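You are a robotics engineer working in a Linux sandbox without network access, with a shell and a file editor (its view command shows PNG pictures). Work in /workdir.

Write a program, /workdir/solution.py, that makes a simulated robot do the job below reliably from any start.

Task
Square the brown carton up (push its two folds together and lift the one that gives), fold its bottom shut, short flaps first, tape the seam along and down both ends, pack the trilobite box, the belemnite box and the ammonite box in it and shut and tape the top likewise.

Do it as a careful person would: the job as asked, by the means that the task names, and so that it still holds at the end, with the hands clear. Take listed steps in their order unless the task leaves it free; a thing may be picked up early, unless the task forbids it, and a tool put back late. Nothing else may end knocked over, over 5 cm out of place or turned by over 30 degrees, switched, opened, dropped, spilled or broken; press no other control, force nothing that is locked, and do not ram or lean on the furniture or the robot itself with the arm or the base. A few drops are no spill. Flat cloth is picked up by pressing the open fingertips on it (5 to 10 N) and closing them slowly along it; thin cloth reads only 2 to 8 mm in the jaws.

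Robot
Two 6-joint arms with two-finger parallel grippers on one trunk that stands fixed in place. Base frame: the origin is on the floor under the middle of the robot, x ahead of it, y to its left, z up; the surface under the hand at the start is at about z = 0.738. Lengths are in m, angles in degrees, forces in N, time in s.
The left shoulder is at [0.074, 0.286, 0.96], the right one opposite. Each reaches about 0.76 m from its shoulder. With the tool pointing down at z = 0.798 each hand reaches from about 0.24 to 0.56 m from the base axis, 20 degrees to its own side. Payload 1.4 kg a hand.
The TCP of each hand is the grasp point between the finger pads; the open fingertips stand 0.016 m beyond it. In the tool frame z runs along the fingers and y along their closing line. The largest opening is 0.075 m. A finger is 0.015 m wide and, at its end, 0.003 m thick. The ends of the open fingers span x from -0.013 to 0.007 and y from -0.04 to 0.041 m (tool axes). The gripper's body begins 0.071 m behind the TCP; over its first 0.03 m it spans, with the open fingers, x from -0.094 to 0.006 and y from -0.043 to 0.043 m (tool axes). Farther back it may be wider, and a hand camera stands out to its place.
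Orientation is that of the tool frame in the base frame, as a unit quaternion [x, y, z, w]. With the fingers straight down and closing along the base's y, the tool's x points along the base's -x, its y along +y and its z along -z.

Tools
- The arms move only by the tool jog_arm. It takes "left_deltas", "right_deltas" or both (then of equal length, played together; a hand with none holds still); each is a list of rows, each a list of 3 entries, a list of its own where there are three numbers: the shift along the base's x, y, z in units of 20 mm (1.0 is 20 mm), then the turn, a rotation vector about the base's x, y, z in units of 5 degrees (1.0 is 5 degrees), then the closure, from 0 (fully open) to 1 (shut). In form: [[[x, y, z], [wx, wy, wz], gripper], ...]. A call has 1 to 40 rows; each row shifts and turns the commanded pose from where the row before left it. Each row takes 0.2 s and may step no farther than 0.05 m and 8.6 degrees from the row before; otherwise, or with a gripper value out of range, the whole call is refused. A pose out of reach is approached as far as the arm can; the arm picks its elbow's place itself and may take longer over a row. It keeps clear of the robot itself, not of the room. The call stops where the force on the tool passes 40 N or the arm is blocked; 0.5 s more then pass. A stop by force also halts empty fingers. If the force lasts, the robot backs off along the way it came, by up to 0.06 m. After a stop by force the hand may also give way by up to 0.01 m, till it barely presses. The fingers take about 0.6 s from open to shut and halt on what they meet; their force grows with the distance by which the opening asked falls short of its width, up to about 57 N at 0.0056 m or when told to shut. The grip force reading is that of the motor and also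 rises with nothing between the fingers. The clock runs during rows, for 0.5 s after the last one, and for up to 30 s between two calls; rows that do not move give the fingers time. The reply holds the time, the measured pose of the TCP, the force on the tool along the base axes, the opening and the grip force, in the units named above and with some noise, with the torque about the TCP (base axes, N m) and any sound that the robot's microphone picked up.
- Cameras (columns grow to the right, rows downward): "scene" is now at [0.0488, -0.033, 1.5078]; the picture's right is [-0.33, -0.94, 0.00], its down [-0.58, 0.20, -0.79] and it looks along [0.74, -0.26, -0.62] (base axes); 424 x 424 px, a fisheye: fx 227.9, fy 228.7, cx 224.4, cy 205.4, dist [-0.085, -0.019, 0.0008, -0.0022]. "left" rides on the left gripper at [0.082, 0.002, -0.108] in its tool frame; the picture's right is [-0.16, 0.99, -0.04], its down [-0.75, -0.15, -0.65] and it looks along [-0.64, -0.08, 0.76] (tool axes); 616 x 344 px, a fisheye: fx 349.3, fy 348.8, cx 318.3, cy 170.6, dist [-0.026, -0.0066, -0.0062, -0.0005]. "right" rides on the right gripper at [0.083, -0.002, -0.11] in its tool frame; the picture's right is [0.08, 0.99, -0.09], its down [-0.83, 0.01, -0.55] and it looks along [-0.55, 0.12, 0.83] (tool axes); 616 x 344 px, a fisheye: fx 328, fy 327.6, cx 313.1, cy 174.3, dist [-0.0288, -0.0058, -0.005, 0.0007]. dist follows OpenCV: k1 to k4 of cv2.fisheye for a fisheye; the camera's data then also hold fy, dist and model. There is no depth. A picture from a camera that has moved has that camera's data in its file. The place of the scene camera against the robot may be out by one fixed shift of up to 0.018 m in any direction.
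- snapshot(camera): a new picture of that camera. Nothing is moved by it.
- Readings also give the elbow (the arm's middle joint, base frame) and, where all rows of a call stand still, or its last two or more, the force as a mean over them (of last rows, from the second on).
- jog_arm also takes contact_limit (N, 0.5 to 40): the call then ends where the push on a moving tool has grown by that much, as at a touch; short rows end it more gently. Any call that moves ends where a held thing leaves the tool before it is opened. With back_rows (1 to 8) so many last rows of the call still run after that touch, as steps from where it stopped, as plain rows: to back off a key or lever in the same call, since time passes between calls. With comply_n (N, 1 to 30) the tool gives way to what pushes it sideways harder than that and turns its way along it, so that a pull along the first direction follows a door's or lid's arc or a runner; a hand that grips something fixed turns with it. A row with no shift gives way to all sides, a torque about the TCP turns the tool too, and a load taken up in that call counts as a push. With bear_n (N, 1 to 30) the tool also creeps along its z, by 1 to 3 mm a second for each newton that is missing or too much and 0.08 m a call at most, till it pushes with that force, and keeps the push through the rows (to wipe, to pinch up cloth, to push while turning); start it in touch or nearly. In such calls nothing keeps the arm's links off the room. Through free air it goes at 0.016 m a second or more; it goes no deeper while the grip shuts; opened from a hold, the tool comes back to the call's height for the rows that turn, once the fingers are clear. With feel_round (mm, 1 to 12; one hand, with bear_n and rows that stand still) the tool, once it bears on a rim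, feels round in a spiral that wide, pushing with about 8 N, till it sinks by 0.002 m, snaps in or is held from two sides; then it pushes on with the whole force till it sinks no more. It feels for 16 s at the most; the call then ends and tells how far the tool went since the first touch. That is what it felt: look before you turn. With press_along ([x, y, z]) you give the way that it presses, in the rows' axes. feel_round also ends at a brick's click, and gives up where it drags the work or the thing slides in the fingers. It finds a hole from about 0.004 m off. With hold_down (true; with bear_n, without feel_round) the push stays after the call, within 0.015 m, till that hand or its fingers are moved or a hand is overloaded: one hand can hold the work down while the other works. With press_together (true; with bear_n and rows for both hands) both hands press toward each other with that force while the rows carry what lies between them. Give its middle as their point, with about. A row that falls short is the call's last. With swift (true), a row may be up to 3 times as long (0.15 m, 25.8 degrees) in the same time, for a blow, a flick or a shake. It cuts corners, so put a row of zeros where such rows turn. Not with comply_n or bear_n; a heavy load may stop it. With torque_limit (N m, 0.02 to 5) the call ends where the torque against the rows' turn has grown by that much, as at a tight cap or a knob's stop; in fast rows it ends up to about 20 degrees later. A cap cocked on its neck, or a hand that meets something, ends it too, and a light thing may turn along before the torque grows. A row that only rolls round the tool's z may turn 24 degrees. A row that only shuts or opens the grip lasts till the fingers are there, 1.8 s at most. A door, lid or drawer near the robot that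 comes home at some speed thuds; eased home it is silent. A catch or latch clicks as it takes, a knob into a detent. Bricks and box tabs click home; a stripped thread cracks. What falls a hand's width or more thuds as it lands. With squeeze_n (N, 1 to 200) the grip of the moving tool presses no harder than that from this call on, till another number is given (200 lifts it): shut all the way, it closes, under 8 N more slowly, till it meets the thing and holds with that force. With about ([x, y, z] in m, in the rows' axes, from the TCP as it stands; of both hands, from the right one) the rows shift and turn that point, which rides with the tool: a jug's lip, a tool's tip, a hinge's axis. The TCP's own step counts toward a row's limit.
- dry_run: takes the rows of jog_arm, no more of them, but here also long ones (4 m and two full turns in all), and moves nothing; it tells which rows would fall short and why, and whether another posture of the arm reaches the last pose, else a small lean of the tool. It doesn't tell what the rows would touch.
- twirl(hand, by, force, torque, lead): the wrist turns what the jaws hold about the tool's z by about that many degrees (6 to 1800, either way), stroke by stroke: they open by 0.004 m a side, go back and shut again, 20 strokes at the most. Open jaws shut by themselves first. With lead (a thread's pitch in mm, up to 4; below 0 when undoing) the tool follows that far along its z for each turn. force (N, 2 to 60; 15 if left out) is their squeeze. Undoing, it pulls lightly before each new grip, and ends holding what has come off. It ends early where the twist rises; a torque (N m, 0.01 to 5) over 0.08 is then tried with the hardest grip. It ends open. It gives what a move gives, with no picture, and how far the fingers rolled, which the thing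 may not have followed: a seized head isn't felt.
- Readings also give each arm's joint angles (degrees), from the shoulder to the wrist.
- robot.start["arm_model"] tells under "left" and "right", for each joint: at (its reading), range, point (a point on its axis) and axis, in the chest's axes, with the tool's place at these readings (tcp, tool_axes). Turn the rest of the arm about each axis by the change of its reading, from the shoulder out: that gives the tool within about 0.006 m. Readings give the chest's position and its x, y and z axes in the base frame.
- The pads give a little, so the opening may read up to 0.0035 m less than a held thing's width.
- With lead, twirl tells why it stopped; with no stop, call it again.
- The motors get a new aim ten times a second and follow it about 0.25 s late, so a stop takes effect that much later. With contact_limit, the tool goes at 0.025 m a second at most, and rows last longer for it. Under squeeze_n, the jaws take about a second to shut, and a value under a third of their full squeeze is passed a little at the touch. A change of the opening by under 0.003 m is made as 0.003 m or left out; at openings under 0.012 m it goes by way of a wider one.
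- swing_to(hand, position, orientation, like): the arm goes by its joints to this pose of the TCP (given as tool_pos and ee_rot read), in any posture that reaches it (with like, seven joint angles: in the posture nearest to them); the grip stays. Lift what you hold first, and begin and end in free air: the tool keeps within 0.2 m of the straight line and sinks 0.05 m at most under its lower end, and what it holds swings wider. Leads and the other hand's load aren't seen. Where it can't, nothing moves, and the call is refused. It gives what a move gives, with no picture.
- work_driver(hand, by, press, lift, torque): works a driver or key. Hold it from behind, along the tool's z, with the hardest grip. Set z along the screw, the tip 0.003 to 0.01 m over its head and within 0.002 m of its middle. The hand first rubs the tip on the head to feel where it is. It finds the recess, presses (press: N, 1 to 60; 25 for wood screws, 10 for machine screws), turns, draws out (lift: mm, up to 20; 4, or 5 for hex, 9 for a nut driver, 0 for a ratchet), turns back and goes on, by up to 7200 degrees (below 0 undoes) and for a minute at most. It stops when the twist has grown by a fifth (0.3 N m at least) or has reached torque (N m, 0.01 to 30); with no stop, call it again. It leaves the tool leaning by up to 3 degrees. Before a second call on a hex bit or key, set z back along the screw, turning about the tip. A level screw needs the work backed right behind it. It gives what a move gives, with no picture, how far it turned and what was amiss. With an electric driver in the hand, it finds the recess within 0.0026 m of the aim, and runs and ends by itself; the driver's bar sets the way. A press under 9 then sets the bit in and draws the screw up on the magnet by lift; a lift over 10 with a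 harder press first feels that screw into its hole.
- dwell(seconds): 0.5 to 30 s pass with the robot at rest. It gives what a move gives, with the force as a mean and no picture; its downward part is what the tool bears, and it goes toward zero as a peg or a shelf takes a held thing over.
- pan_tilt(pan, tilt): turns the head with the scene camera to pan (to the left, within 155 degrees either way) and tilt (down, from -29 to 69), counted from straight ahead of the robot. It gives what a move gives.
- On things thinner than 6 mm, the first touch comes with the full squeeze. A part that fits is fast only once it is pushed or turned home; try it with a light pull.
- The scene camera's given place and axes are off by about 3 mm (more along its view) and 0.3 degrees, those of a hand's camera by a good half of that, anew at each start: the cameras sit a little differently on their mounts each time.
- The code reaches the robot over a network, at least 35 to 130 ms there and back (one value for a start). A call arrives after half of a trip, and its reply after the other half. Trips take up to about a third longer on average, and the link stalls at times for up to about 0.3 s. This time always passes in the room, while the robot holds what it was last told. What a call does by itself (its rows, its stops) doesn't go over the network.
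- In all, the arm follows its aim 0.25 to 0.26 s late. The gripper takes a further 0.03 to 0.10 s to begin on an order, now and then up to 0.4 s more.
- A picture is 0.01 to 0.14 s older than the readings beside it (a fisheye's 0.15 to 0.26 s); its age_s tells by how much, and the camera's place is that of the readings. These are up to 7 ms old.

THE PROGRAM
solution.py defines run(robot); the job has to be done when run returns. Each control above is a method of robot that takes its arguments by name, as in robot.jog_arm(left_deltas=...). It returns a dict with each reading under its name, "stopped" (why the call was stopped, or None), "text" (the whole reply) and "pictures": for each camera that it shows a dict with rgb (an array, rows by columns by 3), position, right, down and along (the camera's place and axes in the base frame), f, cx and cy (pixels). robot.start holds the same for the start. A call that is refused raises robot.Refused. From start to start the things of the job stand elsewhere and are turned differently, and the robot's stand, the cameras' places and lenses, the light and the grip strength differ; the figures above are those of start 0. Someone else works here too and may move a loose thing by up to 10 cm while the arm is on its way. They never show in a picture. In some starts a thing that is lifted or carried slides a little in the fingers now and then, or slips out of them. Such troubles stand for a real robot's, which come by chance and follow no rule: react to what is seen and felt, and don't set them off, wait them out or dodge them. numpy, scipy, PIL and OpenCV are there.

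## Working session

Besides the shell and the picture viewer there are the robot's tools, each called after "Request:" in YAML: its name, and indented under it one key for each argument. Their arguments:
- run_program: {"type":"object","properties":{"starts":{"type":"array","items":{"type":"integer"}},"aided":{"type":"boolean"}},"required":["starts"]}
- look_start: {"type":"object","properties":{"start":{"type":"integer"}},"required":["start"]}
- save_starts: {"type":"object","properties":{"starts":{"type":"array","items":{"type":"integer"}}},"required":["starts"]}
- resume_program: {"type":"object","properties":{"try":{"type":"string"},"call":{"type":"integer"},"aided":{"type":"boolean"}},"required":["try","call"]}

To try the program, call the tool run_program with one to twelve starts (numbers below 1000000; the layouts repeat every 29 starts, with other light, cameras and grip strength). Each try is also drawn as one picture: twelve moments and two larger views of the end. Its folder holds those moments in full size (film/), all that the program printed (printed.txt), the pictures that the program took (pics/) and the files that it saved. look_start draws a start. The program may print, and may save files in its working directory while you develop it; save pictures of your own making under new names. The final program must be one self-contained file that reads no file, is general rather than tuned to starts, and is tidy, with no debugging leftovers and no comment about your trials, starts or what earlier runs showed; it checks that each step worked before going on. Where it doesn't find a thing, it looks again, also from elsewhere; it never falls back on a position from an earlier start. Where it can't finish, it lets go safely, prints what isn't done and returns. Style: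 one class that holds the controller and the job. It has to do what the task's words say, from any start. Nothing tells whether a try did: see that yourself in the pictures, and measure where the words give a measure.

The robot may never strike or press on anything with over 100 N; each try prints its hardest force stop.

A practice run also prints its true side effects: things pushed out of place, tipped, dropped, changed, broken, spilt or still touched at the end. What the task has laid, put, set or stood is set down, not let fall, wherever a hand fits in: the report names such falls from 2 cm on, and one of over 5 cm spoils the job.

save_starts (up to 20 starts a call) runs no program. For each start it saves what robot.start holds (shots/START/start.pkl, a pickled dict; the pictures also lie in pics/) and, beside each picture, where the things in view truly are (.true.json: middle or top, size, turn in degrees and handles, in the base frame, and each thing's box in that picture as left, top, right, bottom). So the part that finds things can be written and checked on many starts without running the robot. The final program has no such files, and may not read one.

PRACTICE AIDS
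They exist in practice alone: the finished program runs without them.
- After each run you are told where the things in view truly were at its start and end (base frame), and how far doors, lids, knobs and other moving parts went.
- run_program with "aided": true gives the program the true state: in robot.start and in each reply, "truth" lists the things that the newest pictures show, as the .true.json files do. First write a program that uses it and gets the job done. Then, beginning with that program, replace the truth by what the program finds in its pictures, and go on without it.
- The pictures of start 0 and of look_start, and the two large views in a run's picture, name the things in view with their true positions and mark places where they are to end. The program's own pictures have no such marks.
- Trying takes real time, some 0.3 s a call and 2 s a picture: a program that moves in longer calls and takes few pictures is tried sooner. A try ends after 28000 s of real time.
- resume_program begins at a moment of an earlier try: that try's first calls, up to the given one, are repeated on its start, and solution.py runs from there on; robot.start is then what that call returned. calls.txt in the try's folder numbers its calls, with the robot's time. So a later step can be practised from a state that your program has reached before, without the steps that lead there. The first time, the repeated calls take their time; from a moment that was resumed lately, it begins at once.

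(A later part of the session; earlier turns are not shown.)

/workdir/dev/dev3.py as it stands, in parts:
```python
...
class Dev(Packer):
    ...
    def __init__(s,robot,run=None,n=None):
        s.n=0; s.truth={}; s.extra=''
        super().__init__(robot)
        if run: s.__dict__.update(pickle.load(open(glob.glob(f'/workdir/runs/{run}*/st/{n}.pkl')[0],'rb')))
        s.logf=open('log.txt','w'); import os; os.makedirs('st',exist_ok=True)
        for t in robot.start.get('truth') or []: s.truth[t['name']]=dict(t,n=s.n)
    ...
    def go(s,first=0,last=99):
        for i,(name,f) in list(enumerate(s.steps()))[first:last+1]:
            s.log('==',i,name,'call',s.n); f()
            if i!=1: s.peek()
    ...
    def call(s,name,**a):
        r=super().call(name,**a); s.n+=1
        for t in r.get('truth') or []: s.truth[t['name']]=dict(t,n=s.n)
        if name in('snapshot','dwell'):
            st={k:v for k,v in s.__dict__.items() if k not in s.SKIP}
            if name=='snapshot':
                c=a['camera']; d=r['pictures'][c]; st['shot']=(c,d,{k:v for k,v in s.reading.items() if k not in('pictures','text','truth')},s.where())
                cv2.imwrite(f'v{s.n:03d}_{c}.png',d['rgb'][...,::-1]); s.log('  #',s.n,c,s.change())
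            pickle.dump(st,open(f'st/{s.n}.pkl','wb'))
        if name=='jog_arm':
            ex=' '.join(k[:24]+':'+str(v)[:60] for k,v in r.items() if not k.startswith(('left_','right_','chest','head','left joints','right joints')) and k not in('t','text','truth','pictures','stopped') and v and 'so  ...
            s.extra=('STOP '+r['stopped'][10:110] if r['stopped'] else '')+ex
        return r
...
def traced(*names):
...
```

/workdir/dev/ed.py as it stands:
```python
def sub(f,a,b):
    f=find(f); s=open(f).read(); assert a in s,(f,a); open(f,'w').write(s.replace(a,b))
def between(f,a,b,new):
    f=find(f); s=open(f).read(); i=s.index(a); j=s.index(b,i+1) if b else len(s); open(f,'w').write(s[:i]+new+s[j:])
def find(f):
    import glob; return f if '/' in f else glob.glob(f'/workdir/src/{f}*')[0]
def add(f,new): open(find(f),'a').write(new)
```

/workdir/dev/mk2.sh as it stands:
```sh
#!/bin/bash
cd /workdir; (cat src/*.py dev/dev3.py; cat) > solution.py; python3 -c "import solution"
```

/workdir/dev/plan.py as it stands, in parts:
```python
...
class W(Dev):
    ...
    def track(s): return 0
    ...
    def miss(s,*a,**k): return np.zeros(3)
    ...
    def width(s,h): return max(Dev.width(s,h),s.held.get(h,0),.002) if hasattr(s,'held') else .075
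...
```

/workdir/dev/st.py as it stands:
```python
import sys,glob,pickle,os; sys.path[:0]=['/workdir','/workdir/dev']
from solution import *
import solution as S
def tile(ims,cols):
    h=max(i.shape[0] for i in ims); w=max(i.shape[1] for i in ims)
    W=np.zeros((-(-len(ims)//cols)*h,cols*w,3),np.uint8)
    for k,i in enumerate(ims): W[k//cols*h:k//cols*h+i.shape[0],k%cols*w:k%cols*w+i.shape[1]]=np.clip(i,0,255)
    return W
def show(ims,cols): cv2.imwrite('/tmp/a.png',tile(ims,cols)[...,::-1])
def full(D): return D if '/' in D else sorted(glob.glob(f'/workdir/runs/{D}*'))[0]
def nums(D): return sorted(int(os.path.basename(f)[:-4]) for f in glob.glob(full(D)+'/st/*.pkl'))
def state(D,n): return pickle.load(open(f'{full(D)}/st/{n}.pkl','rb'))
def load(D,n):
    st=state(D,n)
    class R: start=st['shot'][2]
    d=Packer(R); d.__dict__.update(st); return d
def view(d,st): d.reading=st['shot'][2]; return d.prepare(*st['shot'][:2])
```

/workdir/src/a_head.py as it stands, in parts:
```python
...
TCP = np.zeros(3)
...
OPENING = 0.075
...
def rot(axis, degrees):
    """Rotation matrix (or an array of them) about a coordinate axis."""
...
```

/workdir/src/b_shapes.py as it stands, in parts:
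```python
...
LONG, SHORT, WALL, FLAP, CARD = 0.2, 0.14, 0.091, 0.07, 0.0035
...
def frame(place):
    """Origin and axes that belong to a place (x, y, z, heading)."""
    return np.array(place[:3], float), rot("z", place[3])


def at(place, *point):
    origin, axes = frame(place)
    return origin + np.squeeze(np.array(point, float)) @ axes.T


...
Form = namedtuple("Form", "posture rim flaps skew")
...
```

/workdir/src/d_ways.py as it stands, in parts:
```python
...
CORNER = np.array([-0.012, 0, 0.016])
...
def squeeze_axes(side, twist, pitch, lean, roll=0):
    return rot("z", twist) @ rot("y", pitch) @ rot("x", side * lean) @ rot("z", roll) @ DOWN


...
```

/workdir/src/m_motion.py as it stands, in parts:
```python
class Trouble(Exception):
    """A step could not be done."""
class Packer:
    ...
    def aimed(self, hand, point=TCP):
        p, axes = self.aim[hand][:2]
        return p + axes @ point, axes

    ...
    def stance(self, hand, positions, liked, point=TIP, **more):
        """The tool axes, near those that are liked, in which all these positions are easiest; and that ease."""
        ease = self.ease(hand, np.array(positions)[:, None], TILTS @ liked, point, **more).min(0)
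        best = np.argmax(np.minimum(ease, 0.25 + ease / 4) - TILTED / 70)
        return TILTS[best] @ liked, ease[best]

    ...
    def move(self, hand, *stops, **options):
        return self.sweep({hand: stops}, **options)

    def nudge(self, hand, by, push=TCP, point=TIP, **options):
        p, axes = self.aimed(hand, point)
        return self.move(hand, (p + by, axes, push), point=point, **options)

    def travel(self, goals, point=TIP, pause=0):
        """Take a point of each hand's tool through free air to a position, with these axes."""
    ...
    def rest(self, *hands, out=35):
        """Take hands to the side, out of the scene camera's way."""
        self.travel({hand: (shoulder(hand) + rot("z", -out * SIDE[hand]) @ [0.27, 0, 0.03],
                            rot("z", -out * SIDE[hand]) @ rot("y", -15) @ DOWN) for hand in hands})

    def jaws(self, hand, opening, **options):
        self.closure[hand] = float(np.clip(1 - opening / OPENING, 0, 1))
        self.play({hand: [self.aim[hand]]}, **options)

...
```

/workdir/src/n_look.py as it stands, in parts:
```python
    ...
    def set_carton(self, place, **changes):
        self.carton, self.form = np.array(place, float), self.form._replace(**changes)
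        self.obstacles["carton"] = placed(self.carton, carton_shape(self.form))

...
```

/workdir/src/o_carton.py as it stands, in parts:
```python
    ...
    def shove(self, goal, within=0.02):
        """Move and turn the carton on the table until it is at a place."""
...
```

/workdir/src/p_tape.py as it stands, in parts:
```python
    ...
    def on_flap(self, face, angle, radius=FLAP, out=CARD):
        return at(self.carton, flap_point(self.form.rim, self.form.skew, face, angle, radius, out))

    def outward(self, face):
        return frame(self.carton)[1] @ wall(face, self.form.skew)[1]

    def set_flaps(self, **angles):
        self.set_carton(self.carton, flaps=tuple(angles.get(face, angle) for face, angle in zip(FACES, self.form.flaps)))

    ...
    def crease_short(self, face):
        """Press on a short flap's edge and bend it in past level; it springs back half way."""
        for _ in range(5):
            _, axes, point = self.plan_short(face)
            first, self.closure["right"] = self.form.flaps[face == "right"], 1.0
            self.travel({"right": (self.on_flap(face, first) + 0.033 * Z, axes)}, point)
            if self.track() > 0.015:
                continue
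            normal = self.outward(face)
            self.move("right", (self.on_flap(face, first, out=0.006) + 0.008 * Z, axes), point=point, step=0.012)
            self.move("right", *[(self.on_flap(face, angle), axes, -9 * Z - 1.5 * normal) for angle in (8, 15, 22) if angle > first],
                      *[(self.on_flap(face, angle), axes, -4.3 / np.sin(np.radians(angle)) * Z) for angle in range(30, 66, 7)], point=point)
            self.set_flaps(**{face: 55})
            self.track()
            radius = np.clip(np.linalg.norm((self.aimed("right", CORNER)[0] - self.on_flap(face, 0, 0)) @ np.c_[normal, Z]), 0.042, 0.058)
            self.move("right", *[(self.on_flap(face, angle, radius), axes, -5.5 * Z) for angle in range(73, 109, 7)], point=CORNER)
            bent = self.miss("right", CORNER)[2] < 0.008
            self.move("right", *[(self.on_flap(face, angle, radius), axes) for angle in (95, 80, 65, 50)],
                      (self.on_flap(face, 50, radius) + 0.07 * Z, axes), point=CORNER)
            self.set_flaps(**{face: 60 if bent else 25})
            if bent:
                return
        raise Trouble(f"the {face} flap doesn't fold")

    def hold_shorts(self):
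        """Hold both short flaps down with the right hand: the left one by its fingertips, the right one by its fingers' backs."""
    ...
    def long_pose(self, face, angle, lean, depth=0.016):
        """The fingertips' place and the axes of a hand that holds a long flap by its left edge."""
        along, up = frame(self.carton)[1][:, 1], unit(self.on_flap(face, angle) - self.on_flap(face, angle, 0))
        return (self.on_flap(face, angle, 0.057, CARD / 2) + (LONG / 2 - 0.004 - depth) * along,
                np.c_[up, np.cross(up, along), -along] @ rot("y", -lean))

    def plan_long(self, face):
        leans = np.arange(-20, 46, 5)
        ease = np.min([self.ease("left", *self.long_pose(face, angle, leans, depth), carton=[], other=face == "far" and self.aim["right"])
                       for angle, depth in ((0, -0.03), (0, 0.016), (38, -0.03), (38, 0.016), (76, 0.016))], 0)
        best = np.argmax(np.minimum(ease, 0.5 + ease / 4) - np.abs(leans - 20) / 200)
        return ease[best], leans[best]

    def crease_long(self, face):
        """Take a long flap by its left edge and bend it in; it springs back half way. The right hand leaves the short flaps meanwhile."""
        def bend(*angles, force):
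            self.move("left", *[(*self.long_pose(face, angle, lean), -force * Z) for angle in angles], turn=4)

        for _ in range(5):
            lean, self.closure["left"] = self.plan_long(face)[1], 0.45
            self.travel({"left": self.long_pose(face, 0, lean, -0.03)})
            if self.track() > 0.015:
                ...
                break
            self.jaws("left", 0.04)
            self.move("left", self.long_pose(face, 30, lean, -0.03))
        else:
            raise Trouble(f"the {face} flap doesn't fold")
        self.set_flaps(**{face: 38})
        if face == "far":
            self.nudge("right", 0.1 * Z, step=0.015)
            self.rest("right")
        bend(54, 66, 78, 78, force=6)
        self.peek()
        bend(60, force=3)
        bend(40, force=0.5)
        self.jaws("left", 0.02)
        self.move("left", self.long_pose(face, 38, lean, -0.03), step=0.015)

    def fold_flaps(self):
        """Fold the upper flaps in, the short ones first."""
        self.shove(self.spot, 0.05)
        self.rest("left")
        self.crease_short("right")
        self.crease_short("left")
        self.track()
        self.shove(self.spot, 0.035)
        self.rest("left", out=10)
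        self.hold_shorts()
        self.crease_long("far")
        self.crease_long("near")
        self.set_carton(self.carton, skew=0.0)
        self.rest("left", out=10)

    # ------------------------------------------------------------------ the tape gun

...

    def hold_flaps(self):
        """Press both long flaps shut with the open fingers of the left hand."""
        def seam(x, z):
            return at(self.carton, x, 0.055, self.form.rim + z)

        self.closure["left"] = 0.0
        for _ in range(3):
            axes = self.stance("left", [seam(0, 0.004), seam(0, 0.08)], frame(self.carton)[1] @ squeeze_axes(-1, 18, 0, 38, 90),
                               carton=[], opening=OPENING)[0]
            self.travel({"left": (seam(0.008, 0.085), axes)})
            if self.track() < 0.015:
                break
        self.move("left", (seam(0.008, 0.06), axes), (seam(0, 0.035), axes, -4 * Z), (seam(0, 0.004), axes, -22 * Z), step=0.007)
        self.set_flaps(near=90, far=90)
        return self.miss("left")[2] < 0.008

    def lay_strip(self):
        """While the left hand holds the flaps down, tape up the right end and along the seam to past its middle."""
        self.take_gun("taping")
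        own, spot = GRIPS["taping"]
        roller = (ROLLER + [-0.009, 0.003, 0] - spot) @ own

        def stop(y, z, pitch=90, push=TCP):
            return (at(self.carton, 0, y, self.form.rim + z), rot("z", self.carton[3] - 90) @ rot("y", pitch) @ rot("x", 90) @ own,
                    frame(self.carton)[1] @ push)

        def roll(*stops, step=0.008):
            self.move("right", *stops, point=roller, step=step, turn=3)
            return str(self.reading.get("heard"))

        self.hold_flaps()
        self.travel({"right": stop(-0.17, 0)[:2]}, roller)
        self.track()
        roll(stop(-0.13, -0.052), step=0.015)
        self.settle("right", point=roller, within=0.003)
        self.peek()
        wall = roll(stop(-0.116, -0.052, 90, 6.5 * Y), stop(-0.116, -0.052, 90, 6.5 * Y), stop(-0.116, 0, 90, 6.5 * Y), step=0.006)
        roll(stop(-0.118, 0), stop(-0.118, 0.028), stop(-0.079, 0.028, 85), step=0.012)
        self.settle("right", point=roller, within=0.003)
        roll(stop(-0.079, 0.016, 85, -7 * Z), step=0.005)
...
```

```bash
cd /workdir; dev/py - <<'E'
from ed import *
sub('p_','np.c_[up, np.cross(up, along), -along] @ rot("y", -lean)','np.c_[-up, np.cross(along, up), -along] @ rot("y", lean)')
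sub('p_','self.on_flap(face, angle, 0.057, CARD / 2)','self.on_flap(face, angle, 0.06, CARD / 2)')
sub('p_','squeeze_axes(-1, 18, 0, 38, 90)','squeeze_axes(-1, 10, 0, 55, -90)')
sub('p_','seam(0.008, ','seam(0, ')
sub('p_','bend(54, 66, 78, 78, force=6)','bend(54, 66, 78, 82, force=6)')
E
dev/re; SKIP="packing back" dev/py dev/plan.py 17 1 2; grep '^!' /tmp/fake/17/log.txt /tmp/fake/2/log.txt -h | cut -c1-150
```

```text
17 [440,-190] t586+6 sh7 R0 crease_r:MAR-7 
1 [420,-120] t589+6 sh7 R0 11longf-0.21 crease_l:arm-8 crease_l:MAR-11 
2 [440,-120] t595+6 sh7 R0 11longf0.03 flankl:MAR-14 crease_l:MAR-8 
! plan_short (0.674 z[0.11,-0.39,-0.91]x[-0.02,-0.92,0.39] [-25,0,1]) 
! plan_short (0.574 z[0.37,0.53,-0.77]x[-0.92,0.32,-0.22] [-10,-9,-3]) 
! plan_long (1 20) 
! plan_long (1 10) 
! hold_flaps True 
! lay_strip (None None None True) 
! hold_flaps True 
! lay_strip (None None None True) 
! plan_short (0.915 z[0.11,-0.39,-0.91]x[-0.02,-0.92,0.39] [-25,0,1]) 
! plan_short (0.574 z[0.37,0.53,-0.77]x[-0.92,0.32,-0.22] [-10,-9,-3]) 
! plan_long (0.507 30) 
! plan_long (0.908 10) 
! hold_flaps True 
! lay_strip (None None None True) 
! hold_flaps True 
! lay_strip (None None None True) 
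! plan_short (0.671 z[0.48,-0.43,-0.77]x[-0.81,-0.55,-0.2] [-10,9,-3]) 
! plan_short (0.574 z[0.37,0.53,-0.77]x[-0.92,0.32,-0.22] [-10,-9,-3]) 
! plan_long (0.701 20) 
! plan_long (0.839 5) 
! hold_flaps True 
! lay_strip (None None None True) 
! hold_flaps True 
! lay_strip (None None None True) 
! plan_short (0.915 z[0.11,-0.39,-0.91]x[-0.02,-0.92,0.39] [-25,0,1]) 
! plan_short (0.574 z[0.37,0.53,-0.77]x[-0.92,0.32,-0.22] [-10,-9,-3]) 
! plan_long (0.0349 35) 
! plan_long (0.596 10) 
! hold_flaps True 
! lay_strip (None None None True) 
! hold_flaps True 
! lay_strip (None None None True) 
```

Request:
resume_program:
  try: "068_start17"
  call: 71
  aided: true

```text
start 17: the program crashed; ended at 159 s after 1 calls; force stops 0; side effects: none; picture: runs/069_start17/film.png
truly, at the start (base frame, m): brown carton middle [0.4, -0.171, 0.749], turned -100.0 degrees; trilobite box middle [0.297, 0.035, 0.773], turned 91.0 degrees; brown carton inside top [0.361, -0.163, 0.821], turned -100.0 degrees; belemnite box middle [0.461, 0.043, 0.773], turned -99.0 degrees; ammonite box middle [0.377, 0.035, 0.773], turned 169.0 degrees; brown carton front bottom flap middle [0.32, -0.156, 0.749], turned to 0.0 degrees (shut 90.0, open 0.0); brown carton left bottom flap middle [0.329, -0.127, 0.755], turned to 0.0 degrees (shut 90.0, open 0.0); brown carton back bottom flap middle [0.295, -0.294, 0.758], turned to 0.0 degrees (shut 90.0, open 0.0); brown carton left wall middle [0.405, -0.141, 0.755], turned to 2.0 degrees (shut 90.0, open 0.0); brown carton back wall middle [0.375, -0.308, 0.758], turned to 178.0 degrees (shut 90.0, open 0.0); brown carton front top flap middle [0.48, -0.185, 0.749], turned to 0.0 degrees (shut 90.0, open 0.0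); brown carton left top flap middle [0.481, -0.155, 0.755], turned to 0.0 degrees (shut 90.0, open 0.0); brown carton back top flap middle [0.455, -0.323, 0.758], turned to 0.0 degrees (shut 90.0, open 0.0); loan board middle [0.377, 0.035, 0.753], turned 90.0 degrees; carton leaflet middle [0.721, -0.25, 0.88], turned -82.0 degrees; red tape gun middle [0.407, -0.552, 0.776], turned -6.0 degrees
truly, at the end (base frame, m): brown carton middle [0.367, -0.205, 0.864], turned -68.0 degrees; trilobite box middle [0.297, 0.035, 0.773], turned 91.0 degrees; brown carton inside top [0.433, -0.178, 0.903], turned -68.0 degrees; belemnite box middle [0.461, 0.043, 0.773], turned -99.0 degrees; ammonite box middle [0.377, 0.035, 0.773], turned 169.0 degrees; brown carton right bottom flap middle [0.476, -0.29, 0.941], turned to 0.0 degrees (shut 90.0, open 0.0); brown carton front bottom flap middle [0.367, -0.205, 0.945], turned to 0.1 degrees (shut 90.0, open 0.0); brown carton right wall middle [0.476, -0.29, 0.864], turned to 74.8 degrees (shut 90.0, open 0.0); red tape gun middle [0.434, -0.618, 0.776], turned 20.0 degrees; brown carton right top flap middle [0.476, -0.29, 0.786], turned to 0.0 degrees (shut 90.0, open 0.0); brown carton front top flap middle [0.368, -0.205, 0.783], turned to 1.7 degrees (shut 90.0, open 0.0); brown carton back bottom flap middle [0.509, -0.186, 0.945], turned to -0.1 degrees (shut 90.0, open 0.0); brown carton left bottom flap middle [0.4, -0.1, 0.941], turned to -1.4 degrees (shut 90.0, open 0.0); brown carton back wall middle [0.509, -0.186, 0.864], turned to 105.2 degrees (shut 90.0, open 0.0); brown carton left wall middle [0.4, -0.101, 0.864], turned to 74.8 degrees (shut 90.0, open 0.0); brown carton back top flap middle [0.509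, -0.186, 0.783], turned to 0.0 degrees (shut 90.0, open 0.0)
truly, parts that move: brown carton front bottom flap turns from 90 (shut) to 0 (open) degrees: 0 at the start, 0 to 0.1 on the way, 0.1 at the end; brown carton left bottom flap turns from 90 (shut) to 0 (open) degrees: 0 at the start, -1.5 to 0 on the way, -1.4 at the end; brown carton back bottom flap turns from 90 (shut) to 0 (open) degrees: 0 at the start, -12.5 to 0.1 on the way, -0.1 at the end; brown carton left wall turns from 90 (shut) to 0 (open) degrees: 2 at the start, 2 to 135 on the way, 74.8 at the end; brown carton back wall turns from 90 (shut) to 0 (open) degrees: 178 at the start, 45 to 178 on the way, 105.2 at the end; brown carton front top flap turns from 90 (shut) to 0 (open) degrees: 0 at the start, 0 to 3.9 on the way, 1.7 at the end; brown carton left top flap turns from 90 (shut) to 0 (open) degrees: 0 at the start, 0 to 3 on the way, 1.3 at the end; brown carton back top flap turns from 90 (shut) to 0 (open) degrees: 0 at the start, 0 to 0 on the way, 0 at the end
Traceback (most recent call last):
  File "solution.py", line 1691, in run
    d.set_carton(d.carton,posture='standing'); d.track()
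                                               ~~~~~~~^^
  File "solution.py", line 935, in track
    self.recognise((before, self.form))
    ~~~~~~~~~~~~~~^^^^^^^^^^^^^^^^^^^^^
  File "solution.py", line 1623, in recognise
    old=s.carton; s.q=[]; r=super().recognise(*a); s.log('  seen',mm(old[[0,1]]),'%.0f ->'%old[3],mm(s.carton[[0,1]]),'%.0f sk%.0f'%(s.carton[3],s.form.skew),'q'+r3(s.q,2),'true '+mm(s.true_carton()) if s.truth else ''); return r
                            ~~~~~~~~~~~~~~~~~^^^^
  File "solution.py", line 926, in recognise
    view = self.look()
  File "solution.py", line 721, in look
    return self.prepare(camera, self.call("snapshot", camera=camera)["pictures"][camera])
                                ~~~~~~~~~^^^^^^^^^^^^^^^^^^^^^^^^^^^
  File "solution.py", line 1648, in call
    pickle.dump(st,open(f'st/{s.n}.pkl','wb'))
    ~~~~~~~~~~~^^^^^^^^^^^^^^^^^^^^^^^^^^^^^^^
_pickle.PicklingError: Can't pickle <class '<run_path>.Form'>: import of module '<run_path>' failed
```

```bash
cd /workdir; dev/lg | grep -v '^ # [0-9]* scene *$' | head -70
```

```text
    ~~~~~~~~~~~^^^^^^^^^^^^^^^^^^^^^^^^^^^^^^^
_pickle.PicklingError: Can't pickle <class '<run_path>.Form'>: import of module '<run_path>' failed
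```

```bash
cd /workdir; dev/py - <<'E'
from ed import *
f='/workdir/dev/dev3.py'
sub(f,"if k not in s.SKIP}\n","if k not in s.SKIP}; st['form']=tuple(s.form)\n")
sub(f,"        s.logf=open(","        s.form=Form(*s.form); s.logf=open(")
sub('/workdir/dev/st.py',"d.__dict__.update(st); return d","d.__dict__.update(st); d.form=Form(*d.form); return d")
E
dev/re
```

```text
(no output)
```

Request:
resume_program:
  try: "068_start17"
  call: 71
  aided: true

```text
start 17: the program ran to its end; ended at 246 s after 52 calls; force stops 0; side effects: none; picture: runs/070_start17/film.png
truly, at the start (base frame, m): brown carton middle [0.4, -0.171, 0.749], turned -100.0 degrees; trilobite box middle [0.297, 0.035, 0.773], turned 91.0 degrees; brown carton inside top [0.361, -0.163, 0.821], turned -100.0 degrees; belemnite box middle [0.461, 0.043, 0.773], turned -99.0 degrees; ammonite box middle [0.377, 0.035, 0.773], turned 169.0 degrees; brown carton front bottom flap middle [0.32, -0.156, 0.749], turned to 0.0 degrees (shut 90.0, open 0.0); brown carton left bottom flap middle [0.329, -0.127, 0.755], turned to 0.0 degrees (shut 90.0, open 0.0); brown carton back bottom flap middle [0.295, -0.294, 0.758], turned to 0.0 degrees (shut 90.0, open 0.0); brown carton left wall middle [0.405, -0.141, 0.755], turned to 2.0 degrees (shut 90.0, open 0.0); brown carton back wall middle [0.375, -0.308, 0.758], turned to 178.0 degrees (shut 90.0, open 0.0); brown carton front top flap middle [0.48, -0.185, 0.749], turned to 0.0 degrees (shut 90.0, open 0.0); brown carton left top flap middle [0.481, -0.155, 0.755], turned to 0.0 degrees (shut 90.0, open 0.0); brown carton back top flap middle [0.455, -0.323, 0.758], turned to 0.0 degrees (shut 90.0, open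 0.0); loan board middle [0.377, 0.035, 0.753], turned 90.0 degrees; carton leaflet middle [0.721, -0.25, 0.88], turned -82.0 degrees; red tape gun middle [0.407, -0.552, 0.776], turned -6.0 degrees
truly, at the end (base frame, m): brown carton middle [0.388, -0.2, 0.864], turned -78.0 degrees; trilobite box middle [0.297, 0.035, 0.773], turned 91.0 degrees; brown carton inside top [0.458, -0.185, 0.903], turned -78.0 degrees; belemnite box middle [0.461, 0.043, 0.773], turned -99.0 degrees; ammonite box middle [0.377, 0.035, 0.773], turned 169.0 degrees; brown carton front bottom flap middle [0.41, -0.195, 0.937], turned to 39.8 degrees (shut 90.0, open 0.0); brown carton right bottom flap middle [0.472, -0.25, 0.909], turned to 85.1 degrees (shut 90.0, open 0.0); brown carton right wall middle [0.479, -0.285, 0.864], turned to 89.4 degrees (shut 90.0, open 0.0); red tape gun middle [0.434, -0.618, 0.776], turned 20.0 degrees; brown carton right top flap middle [0.479, -0.285, 0.786], turned to 0.0 degrees (shut 90.0, open 0.0); brown carton front top flap middle [0.388, -0.2, 0.783], turned to -0.3 degrees (shut 90.0, open 0.0); brown carton back bottom flap middle [0.511, -0.175, 0.94], turned to 31.2 degrees (shut 90.0, open 0.0); brown carton left bottom flap middle [0.445, -0.121, 0.908], turned to 86.2 degrees (shut 90.0, open 0.0); loan board middle [0.377, 0.035, 0.753], turned 90.0 degrees; brown carton back wall middle [0.529, -0.172, 0.864], turned to 90.6 degrees (shut 90.0, open 0.0); brown carton left wall middle [0.438, -0.086, 0.864], turned to 89.4 degrees (shut 90.0, open 0.0)
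truly, parts that move: brown carton front bottom flap turns from 90 (shut) to 0 (open) degrees: 0 at the start, -1.5 to 82.1 on the way, 39.8 at the end; brown carton left bottom flap turns from 90 (shut) to 0 (open) degrees: 0 at the start, -1.4 to 121.1 on the way, 86.2 at the end; brown carton back bottom flap turns from 90 (shut) to 0 (open) degrees: 0 at the start, -11.3 to 83 on the way, 31.2 at the end; brown carton left wall turns from 90 (shut) to 0 (open) degrees: 2 at the start, 2 to 89.4 on the way, 89.4 at the end; brown carton back wall turns from 90 (shut) to 0 (open) degrees: 178 at the start, 90.6 to 178 on the way, 90.6 at the end; brown carton front top flap turns from 90 (shut) to 0 (open) degrees: 0 at the start, -0.7 to 3 on the way, -0.3 at the end; brown carton left top flap turns from 90 (shut) to 0 (open) degrees: 0 at the start, 0 to 1.3 on the way, 1.2 at the end; brown carton back top flap turns from 90 (shut) to 0 (open) degrees: 0 at the start, -0.2 to 2.9 on the way, 1.5 at the end
```

```bash
cd /workdir; sed -i 's/| grep -E/| grep -v "^ # [0-9]* scene *$" | grep -E/' dev/lg; dev/lg | head -70
```

```text
 seen [450,-194] 18 -> [444,-198] 22 sk-16 true [438,-196,864,22,90]
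== 4 folding the bottom call 72
73 t161 travel<rest l [278,457,991] e[-3,2,1] w30 
! plan_short (0.725 z[0.45,-0.29,-0.85]x[0.16,-0.91,0.39] [-25,0,1]) 
74 t166 travel<crease_short r [489,-318,998] e[-2,1,-5] 
 seen [444,-198] 22 -> [444,-198] 22 sk-16 true [438,-196,864,22,90]
76 t167 crease_short<fold_flaps r [480,-296,979] e[-3,1,-3] 
77 t170 crease_short<fold_flaps r [476,-240,950] e[2,-11,13] F[2,2,-9] C=[441,-194,864,22,90] bbf=-11 ftf=-1 btf=3 rbf=43
 seen [444,-198] 22 -> [447,-196] 20 sk-16 true [441,-194,864,22,90]
79 t172 crease_short<fold_flaps r [469,-240,881] e[-8,-2,-9] F[0,1,-4] C=[450,-186,864,13,90] bbf=-1 lw=88 ftf=1 btf=0 rbf=115
80 t174 crease_short<fold_flaps r [483,-249,1014] e[5,2,3] C=[456,-186,864,15,90] lw=87 rbf=59
! plan_short (0.21 z[0.08,0.64,-0.77]x[-1,0.03,-0.08] [-10,-9,-3]) 
81 t179 travel<crease_short r [405,-82,993] e[-1,-2,-5] 
 seen [447,-196] 20 -> [459,-186] 15 sk-4 true [456,-186,864,15,90]
! plan_short (0.5 z[0.23,0.6,-0.77]x[-0.97,0.08,-0.23] [-10,-9,-3]) 
83 t181 travel<crease_short r [427,-67,995] e[-2,1,-1] 
 seen [459,-186] 15 -> [459,-186] 15 sk-4 true [456,-186,864,15,90]
85 t182 crease_short<fold_flaps r [430,-84,981] e[-2,0,-1] 
86 t185 crease_short<fold_flaps r [440,-141,938] e[-5,9,1] F[1,-3,-5] C=[456,-185,864,15,90] lbf=52 ftf=0 btf=1 rbf=58
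 # 87 scene lbf=53
 seen [459,-186] 15 -> [460,-186] 15 sk-4 true [456,-185,864,15,90]
88 t187 crease_short<fold_flaps r [439,-137,886] e[-6,4,-5] F[0,-2,-4] C=[450,-192,864,13,90] fbf=-1 lbf=121 ftf=3 btf=0
89 t189 crease_short<fold_flaps r [446,-126,1015] e[4,2,3] C=[454,-187,864,11,90] lbf=62 lw=88 ftf=1
 seen [460,-186] 15 -> [458,-188] 12 sk-4 true [454,-187,864,11,90]
91 t191 travel<rest l [324,346,990] e[-2,-1,0] w30 
92 t194 travel<hold_shorts r [428,-127,988] e[-1,0,-1] 
 seen [458,-188] 12 -> [458,-188] 12 sk-4 true [454,-187,864,11,90]
94 t198 hold_shorts<fold_flaps r [430,-145,885] e[-3,-2,-8] F[0,-1,-4] lbf=109 rbf=93
! plan_long (1 20) 
95 t202 travel<crease_long l [500,-57,965] e[-4,-2,-3] w41 lbf=110 rbf=95
 seen [458,-188] 12 -> [458,-189] 12 sk-4 true [454,-187,864,11,90]
97 t204 crease_long<fold_flaps l [509,-101,967] e[-3,-1,0] w41 
98 t205 settle<crease_long l [515,-101,969] e[3,0,1] w41 
99 t207 jaws<crease_long l [516,-99,968] e[3,1,0] w3 bbf=1
100 t211 bend<crease_long l [472,-108,952] e[0,1,-1] F[0,0,-9] w3 C=[455,-186,864,12,90] lbf=114 bbf=40 lw=87 rbf=97
 # 101 scene bbf=41
102 t213 crease_long<fold_flaps r [431,-135,996] e[1,1,-2] C=[462,-186,865,14,90] lbf=83 bbf=42 rbf=88
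103 t216 travel<rest r [280,-453,990] e[-1,2,0] C=[460,-186,865,14,90] bbf=43
104 t219 bend<crease_long l [452,-112,917] e[-1,0,-1] F[0,0,-7] w3 C=[457,-186,864,12,90] lbf=89 bbf=83 rbf=90
 # 105 scene btf=1
106 t220 bend<crease_long l [462,-109,939] e[1,2,0] F[0,0,-4] w3 C=[458,-186,864,12,90] lbf=86 bbf=62 rbf=89
107 t222 bend<crease_long l [477,-107,956] e[3,1,1] F[-2,2,0] w3 C=[459,-187,864,12,90] lbf=83 bbf=42 rbf=88
108 t223 jaws<crease_long l [474,-107,951] e[0,2,-4] F[0,0,-1] w20 C=[458,-187,864,12,90] bbf=40
109 t224 crease_long<fold_flaps l [469,-61,956] e[3,2,0] w20 C=[458,-186,864,12,90]
! plan_long (1 15) 
110 t226 travel<crease_long l [361,-78,966] e[0,-1,-1] w42 
 seen [458,-189] 12 -> [462,-189] 13 sk-4 true [458,-186,864,12,90]
112 t228 crease_long<fold_flaps l [371,-124,965] e[-1,-1,-2] w42 
113 t231 jaws<crease_long l [371,-124,964] e[-1,0,-3] w3 C=[457,-186,864,13,90] fbf=0 bbf=39
114 t234 bend<crease_long l [409,-115,947] e[-3,-1,-7] F[0,1,-8] w3 C=[455,-186,864,11,90] fbf=41 lbf=86 bbf=31 lw=89 ftf=0 btf=2 rbf=85
116 t237 bend<crease_long l [426,-112,916] e[-6,-3,-2] F[1,1,-6] w3 C=[456,-186,864,10,90] fbf=82 lbf=89 rbf=89
118 t239 bend<crease_long l [420,-113,935] e[-4,-2,-4] F[0,1,-4] w3 C=[457,-186,864,11,90] fbf=62 lw=88 rbf=87
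119 t240 bend<crease_long l [409,-117,950] e[-2,-2,-4] F[0,1,-1] w3 C=[458,-186,864,12,90] fbf=41 lbf=86 lw=89 rbf=85
120 t241 jaws<crease_long l [410,-115,947] e[-1,-1,-8] F[0,1,0] w20 fbf=40
121 t243 crease_long<fold_flaps l [400,-70,953] e[1,0,-3] w20 
122 t246 travel<rest l [329,346,988] e[3,-1,-2] w20 
```

```bash
cd /workdir; dev/py - <<'E'
from ed import *
between('p_','    def crease_long','    # ------------------------------------------------------------------ the tape gun','''    def bend_long(self, face, lean, force, *angles):
        self.move("left", *[(*self.long_pose(face, angle, lean), -force * Z) for angle in angles], turn=4)
        self.set_flaps(**{face: angles[-1]})

    def crease_long(self, face):
        """Take a long flap by its left edge and bend it in half way; return the hand's lean."""
        for _ in range(5):
            lean, self.closure["left"] = self.plan_long(face)[1], 0.45
            self.travel({"left": self.long_pose(face, 0, lean, -0.03)})
            if self.track() > 0.015:
                continue
            self.move("left", self.long_pose(face, 0, lean, -0.01), self.long_pose(face, 0, lean), step=0.012)
            self.jaws("left", 0, squeeze_n=40)
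            self.bend_long(face, lean, 8, 0, 15, 30, 42)
            if self.width("left") > 0.0015:
                return lean
            self.jaws("left", 0.04)
            self.move("left", self.long_pose(face, 30, lean, -0.03))
            self.set_flaps(**{face: 0})
        raise Trouble(f"the {face} flap doesn't fold")

    def hold_flaps(self):
        """Press both long flaps shut with the open fingers of the left hand."""
        def seam(x, z):
            return at(self.carton, x, 0.055, self.form.rim + z)

        self.closure["left"] = 0.0
        between = FLAP / 2 * np.sin(np.radians(self.form.flaps[2:])) @ [1, -1]
        above = 0.02 + FLAP * np.cos(np.radians(min(self.form.flaps[2:])))
        for _ in range(3):
            axes = self.stance("left", [seam(0, 0.004), seam(between, above)], frame(self.carton)[1] @ squeeze_axes(-1, 10, 0, 55, -90),
                               carton=[], opening=OPENING)[0]
            self.travel({"left": (seam(between, above + 0.01), axes)})
            if self.track() < 0.015:
                break
        self.move("left", (seam(between, above - 0.005), axes), (seam(between / 2, above / 2), axes, -3 * Z), (seam(0, 0.004), axes, -8 * Z),
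                  (seam(0, 0.004), axes, -22 * Z), step=0.009)
        self.set_flaps(near=90, far=90)
        if abs(self.miss("left")[2] + 0.006) > 0.012:
            raise Trouble("the long flaps can't be held shut")

    def fold_flaps(self):
        """Fold the upper flaps in, the short ones first, hand over hand. In the end the left hand holds them shut."""
        self.shove(self.spot, 0.05)
        self.rest("left")
        self.crease_short("right")
        self.crease_short("left")
        self.shove(self.spot, 0.035)
        self.rest("left", out=10)
        self.hold_shorts()
        lean, axes = self.crease_long("far"), self.aim["right"][1]
        press = at(self.carton, 0.03, -0.06, self.form.rim + CARD)
        self.move("right", (self.aimed("right", CORNER)[0] + 0.095 * Z, axes), (press + 0.08 * Z, axes), point=CORNER, step=0.018)
        self.bend_long("far", lean, 6, 54, 66, 80)
        self.move("right", (press + 0.015 * Z, axes), (press, axes, -8 * Z), point=CORNER, step=0.012)
        self.bend_long("far", lean, 0, 79)
        self.jaws("left", 0.013)
        self.move("left", self.long_pose("far", 78, lean, -0.03), step=0.012)
        self.set_flaps(far=90)
        lean = self.crease_long("near")
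        self.bend_long("near", lean, 6, 54, 66, 80)
        self.bend_long("near", lean, 0.5, 60, 38)
        self.jaws("left", 0.02)
        self.move("left", self.long_pose("near", 38, lean, -0.03), step=0.015)
        self.set_carton(self.carton, skew=0.0)
        self.hold_flaps()
        self.nudge("right", TCP, point=CORNER)
        self.nudge("right", 0.06 * Z + 0.02 * self.outward("right"))

''')
i=open(find('p_')).read(); a=i.rindex('    def hold_flaps'); b=i.index('    def lay_strip'); open(find('p_'),'w').write(i[:a]+i[b:])
sub('p_','        self.hold_flaps()\n        self.travel({"right": stop','        self.travel({"right": stop')
sub('p_','''        self.rest("left", out=10)
        self.lay_strip()''','''        self.rest("right")
        self.hold_flaps()
        self.lay_strip()''')
sub('p_','''            self.set_flaps(**{face: 60 if bent else 25})
''','''            self.set_flaps(**{face: 60 if bent else 25})
            self.track()
''')
E
dev/mk2.sh <<'E'
traced('lay_strip','plan_long','plan_short')
def run(robot):
    d=Dev(robot,'070',90); d.crease_short=lambda f:None; Dev.SKIP+=('crease_short',)
    d.go(4,5)
E
SKIP="packing back" dev/py dev/plan.py 17
```

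```text
17 [440,-190] t571+6 sh7 R0 crease_r:MAR-7 
```

Request:
resume_program:
  try: "070_start17"
  call: 90
  aided: true

```text
start 17: the program crashed; ended at 363 s after 94 calls; force stops 0; side effects: none; picture: runs/071_start17/film.png
truly, at the start (base frame, m): brown carton middle [0.4, -0.171, 0.749], turned -100.0 degrees; trilobite box middle [0.297, 0.035, 0.773], turned 91.0 degrees; brown carton inside top [0.361, -0.163, 0.821], turned -100.0 degrees; belemnite box middle [0.461, 0.043, 0.773], turned -99.0 degrees; ammonite box middle [0.377, 0.035, 0.773], turned 169.0 degrees; brown carton front bottom flap middle [0.32, -0.156, 0.749], turned to 0.0 degrees (shut 90.0, open 0.0); brown carton left bottom flap middle [0.329, -0.127, 0.755], turned to 0.0 degrees (shut 90.0, open 0.0); brown carton back bottom flap middle [0.295, -0.294, 0.758], turned to 0.0 degrees (shut 90.0, open 0.0); brown carton left wall middle [0.405, -0.141, 0.755], turned to 2.0 degrees (shut 90.0, open 0.0); brown carton back wall middle [0.375, -0.308, 0.758], turned to 178.0 degrees (shut 90.0, open 0.0); brown carton front top flap middle [0.48, -0.185, 0.749], turned to 0.0 degrees (shut 90.0, open 0.0); brown carton left top flap middle [0.481, -0.155, 0.755], turned to 0.0 degrees (shut 90.0, open 0.0); brown carton back top flap middle [0.455, -0.323, 0.758], turned to 0.0 degrees (shut 90.0, open 0.0); loan board middle [0.377, 0.035, 0.753], turned 90.0 degrees; carton leaflet middle [0.721, -0.25, 0.88], turned -82.0 degrees; red tape gun middle [0.407, -0.552, 0.776], turned -6.0 degrees
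truly, at the end (base frame, m): brown carton middle [0.507, -0.246, 0.864], turned 20.0 degrees; trilobite box middle [0.293, 0.042, 0.773], turned 99.0 degrees; brown carton inside top [0.483, -0.178, 0.903], turned 20.0 degrees; belemnite box middle [0.454, 0.07, 0.773], turned -92.0 degrees; ammonite box middle [0.372, 0.052, 0.773], turned 176.0 degrees; brown carton back wall middle [0.459, -0.11, 0.864], turned to 90.3 degrees (shut 90.0, open 0.0); brown carton back top flap middle [0.459, -0.111, 0.783], turned to 0.6 degrees (shut 90.0, open 0.0); brown carton back bottom flap middle [0.468, -0.136, 0.932], turned to 50.2 degrees (shut 90.0, open 0.0); brown carton left wall middle [0.387, -0.213, 0.864], turned to 89.7 degrees (shut 90.0, open 0.0); brown carton left bottom flap middle [0.421, -0.201, 0.908], turned to 86.6 degrees (shut 90.0, open 0.0); brown carton front top flap middle [0.507, -0.245, 0.783], turned to 1.1 degrees (shut 90.0, open 0.0); brown carton right bottom flap middle [0.545, -0.156, 0.908], turned to 86.9 degrees (shut 90.0, open 0.0); brown carton front bottom flap middle [0.499, -0.222, 0.935], turned to 44.9 degrees (shut 90.0, open 0.0); brown carton left top flap middle [0.388, -0.212, 0.786], turned to 1.2 degrees (shut 90.0, open 0.0); brown carton right wall middle [0.579, -0.143, 0.864], turned to 89.7 degrees (shut 90.0, open 0.0); loan board middle [0.372, 0.053, 0.753], turned 98.0 degrees
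truly, parts that move: brown carton front bottom flap turns from 90 (shut) to 0 (open) degrees: 0 at the start, -1.5 to 85.2 on the way, 44.9 at the end; brown carton left bottom flap turns from 90 (shut) to 0 (open) degrees: 0 at the start, -1.4 to 121.1 on the way, 86.6 at the end; brown carton back bottom flap turns from 90 (shut) to 0 (open) degrees: 0 at the start, -11.3 to 88.3 on the way, 50.2 at the end; brown carton left wall turns from 90 (shut) to 0 (open) degrees: 2 at the start, 2 to 91.3 on the way, 89.7 at the end; brown carton back wall turns from 90 (shut) to 0 (open) degrees: 178 at the start, 88.6 to 178 on the way, 90.3 at the end; brown carton front top flap turns from 90 (shut) to 0 (open) degrees: 0 at the start, -0.7 to 4.7 on the way, 1.1 at the end; brown carton left top flap turns from 90 (shut) to 0 (open) degrees: 0 at the start, 0 to 5.1 on the way, 1.2 at the end; brown carton back top flap turns from 90 (shut) to 0 (open) degrees: 0 at the start, -4.2 to 2.9 on the way, 0.6 at the end
Traceback (most recent call last):
  File "solution.py", line 1698, in run
    d.go(4,5)
    ~~~~^^^^^
  File "solution.py", line 1635, in go
    s.log('==',i,name,'call',s.n); f()
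                                   ~^^
  File "solution.py", line 1470, in tape
    self.shove(self.spot)
    ~~~~~~~~~~^^^^^^^^^^^
  File "solution.py", line 1035, in shove
    raise Trouble("the carton can't be brought into place")
<run_path>.Trouble: the carton can't be brought into place
```

```bash
cd /workdir; dev/lg | sed -n '11,66p' | sed -E 's/<fold_flaps//; s/ (ftf|btf|ltf|rtf)=-?[0-4]\b//g'
```

```text
99 t207 jaws<crease_long l [512,-102,968] e[0,-3,0] w3 bbf=1 lw=87
100 t210 bend_long<crease_long l [473,-105,952] e[1,3,-1] F[0,-1,-9] w3 C=[456,-185,865,14,90] lbf=120 bbf=39 rbf=90
101 t214 fold_flaps r [575,-252,905] e[77,-11,-86] NEAR {'r:MARGIN': -30} C=[461,-183,864,14,90] lbf=83 bbf=42 lw=88 rbf=88
102 t216 bend_long l [454,-109,918] e[2,4,-1] F[0,-1,-7] w3 C=[458,-182,864,13,90] lbf=89 bbf=81 lw=87 rbf=89
103 t218 fold_flaps r [526,-248,906] e[27,-7,-5] F[-3,0,-8] NEAR {'r:MARGIN': -29} C=[454,-182,864,13,90] bbf=83 lw=88 rbf=90
104 t220 bend_long l [451,-109,920] e[-1,3,0] w3 C=[454,-183,864,13,90] bbf=82 rbf=89
105 t221 jaws l [452,-110,926] e[0,2,5] w13 
106 t222 fold_flaps l [444,-64,915] e[1,3,-6] w13 C=[452,-183,864,13,90] bbf=84 ftf=5 rbf=90
! plan_long (1 15) 
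107 t225 travel<crease_long l [360,-76,967] e[0,0,-1] w42 
 # 108 scene
 seen [457,-188] 12 -> [460,-186] 12 sk-4 true [452,-183,864,13,90]
109 t227 crease_long l [370,-119,964] e[-2,0,-4] w42 C=[452,-183,864,12,90] bbf=85
110 t230 jaws<crease_long l [370,-119,964] e[-2,-1,-4] w3 C=[453,-183,864,11,90] fbf=1 lw=89 rbf=89
111 t233 bend_long<crease_long l [408,-111,946] e[-4,-1,-8] F[0,2,-8] w3 C=[454,-183,864,11,90] fbf=43
112 t236 bend_long l [424,-109,916] e[-8,-3,-3] F[1,1,-7] w3 C=[454,-182,864,10,90] fbf=80 lbf=90 bbf=88 lw=90 rbf=90
113 t239 bend_long l [403,-113,950] e[-6,-2,-5] F[1,1,0] w3 C=[451,-183,864,11,90] fbf=40
114 t240 jaws l [405,-112,946] e[-4,-1,-10] F[0,1,1] w20 
115 t241 fold_flaps l [401,-65,952] e[1,1,-4] w20 
116 t243 travel<hold_flaps l [433,-140,994] e[-2,-5,1] w75 C=[451,-183,864,10,90]
 seen [460,-186] 12 -> [458,-185] 11 sk0 true [451,-183,864,10,90]
118 t248 hold_flaps l [449,-131,919] e[2,0,7] F[0,0,0] w75 STOP row 15 (left hand): the arm was blocked (hand on something outside); the commanded pose is now the stopped in row 15 (left :t
119 t249 fold_flaps r [535,-237,938] e[36,4,27] NEAR {'r:MARGIN': -3} C=[455,-182,864,10,90] fbf=73 bbf=69 rbf=88
120 t250 fold_flaps r [591,-251,933] e[92,2,-42] NEAR {'r:MARGIN': -28} C=[456,-182,864,10,90]
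== 5 taping the bottom call 121
122 t255 travel<take_gun r [415,-649,874] e[15,6,31] w67 NEAR {'r:MARGIN': -26} bbf=68
 # 123 right C=[456,-182,922,10,90]
124 t257 take_gun<lay_strip r [409,-641,804] e[11,12,35] w67 
125 t257 settle<pick_up r [395,-654,794] e[-3,0,24] w67 
126 t258 settle<pick_up r [398,-654,801] e[0,-1,31] w67
127 t260 jaws<pick_up r [397,-654,801] e[0,0,31] w22 NEAR {'r:gun': -21} fbf=72 gun=[434,-620,777,21,0]
128 t261 take_gun<lay_strip r [400,-656,825] e[3,-2,32] w22 gun=[438,-624,815,20,6]
129 t269 travel<lay_strip r [537,-363,1120] e[20,14,34] w22 bbf=67 gun=[550,-376,1084,44,91]
 # 130 scene C=[456,-182,907,10,90] gun=[551,-376,1085,26,92]
 seen [458,-185] 11 -> [460,-185] 11 sk0 true [456,-182,907,10,90]
131 t271 roll<lay_strip r [488,-306,885] e[4,7,29] w22 C=[456,-182,907,11,90] gun=[545,-338,1026,43,91]
132 t272 settle<lay_strip r [489,-303,881] e[4,9,26] w22 gun=[542,-339,1022,46,92]
133 t273 settle<lay_strip r [495,-300,898] e[10,12,42] w22 gun=[542,-336,1042,20,95]
134 t274 settle<lay_strip r [495,-304,899] e[11,8,44] w22 gun=[542,-338,1042,22,95]
136 t277 roll<lay_strip r [467,-225,945] e[-15,74,37] F[16,12,-11] w22 C=[442,-137,907,11,90] fbf=74 lbf=88 bbf=62 lw=91 rbf=89 gun=[533,-269,1076,104,92]
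137 t280 roll<lay_strip r [488,-252,981] e[14,10,45] w22 gun=[534,-269,1129,-42,93]
138 t281 settle<lay_strip r [477,-249,971] e[2,13,36] w22 gun=[524,-266,1118,-51,92]
139 t282 settle<lay_strip r [482,-243,977] e[7,19,41] w22 gun=[526,-263,1124,-38,94]
140 t282 settle<lay_strip r [483,-239,979] e[8,24,43] w22 gun=[527,-260,1126,-31,94]
141 t284 roll<lay_strip r [450,-260,917] e[-25,2,-7] F[16,5,-16] w22 bbf=63 gun=[521,-272,1057,-120,83]
 # 142 scene gun=[520,-273,1055,-121,82]
143 t286 roll<lay_strip r [425,-224,902] e[-33,-51,-22] F[17,6,-18] w22 heard:rip C=[441,-100,906,9,90] lbf=89 lw=88 ltf=5 tri=[293,41,773,98,0] bel=[455,67,773,-93,0] amm=[373,50,773,175,0] boa=[373,
 # 144 left C=[441,-100,864,9,90]
145 t289 roll<lay_strip r [482,-217,1081] e[15,7,44] w22 heard:snap C=[442,-98,864,9,90] bbf=62 lw=89 rbf=88 tri=[293,42,773,98,0] bel=[454,70,773,-92,0] amm=[372,52,773,176,0] boa=[372,53,753,9
146 t290 lay_strip<tape l [458,-136,929] e[9,-5,10] F[-2,1,-2] w75 tri=[293,42,773,99,0] gun=[523,-232,1222,-56,92]
147 t292 lay_strip<tape l [449,-127,968] e[-1,4,-21] w75 C=[442,-100,864,9,90] fbf=45 lbf=87 bbf=52 rbf=87 gun=[523,-232,1222,-57,92]
 # 148 left 
149 t295 travel<rest l [321,354,972] e[-5,7,-18] w75 C=[444,-100,864,9,90] bbf=51
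150 t303 travel<put_gun r [419,-640,830] e[19,15,37] w22 gun=[458,-606,823,21,6]
151 t305 put_gun<lay_strip r [417,-637,808] e[16,16,38] w22 gun=[458,-606,784,21,7]
152 t306 let_go<put_gun r [416,-645,790] e[16,10,37] w22 gun=[454,-609,779,20,7]
```

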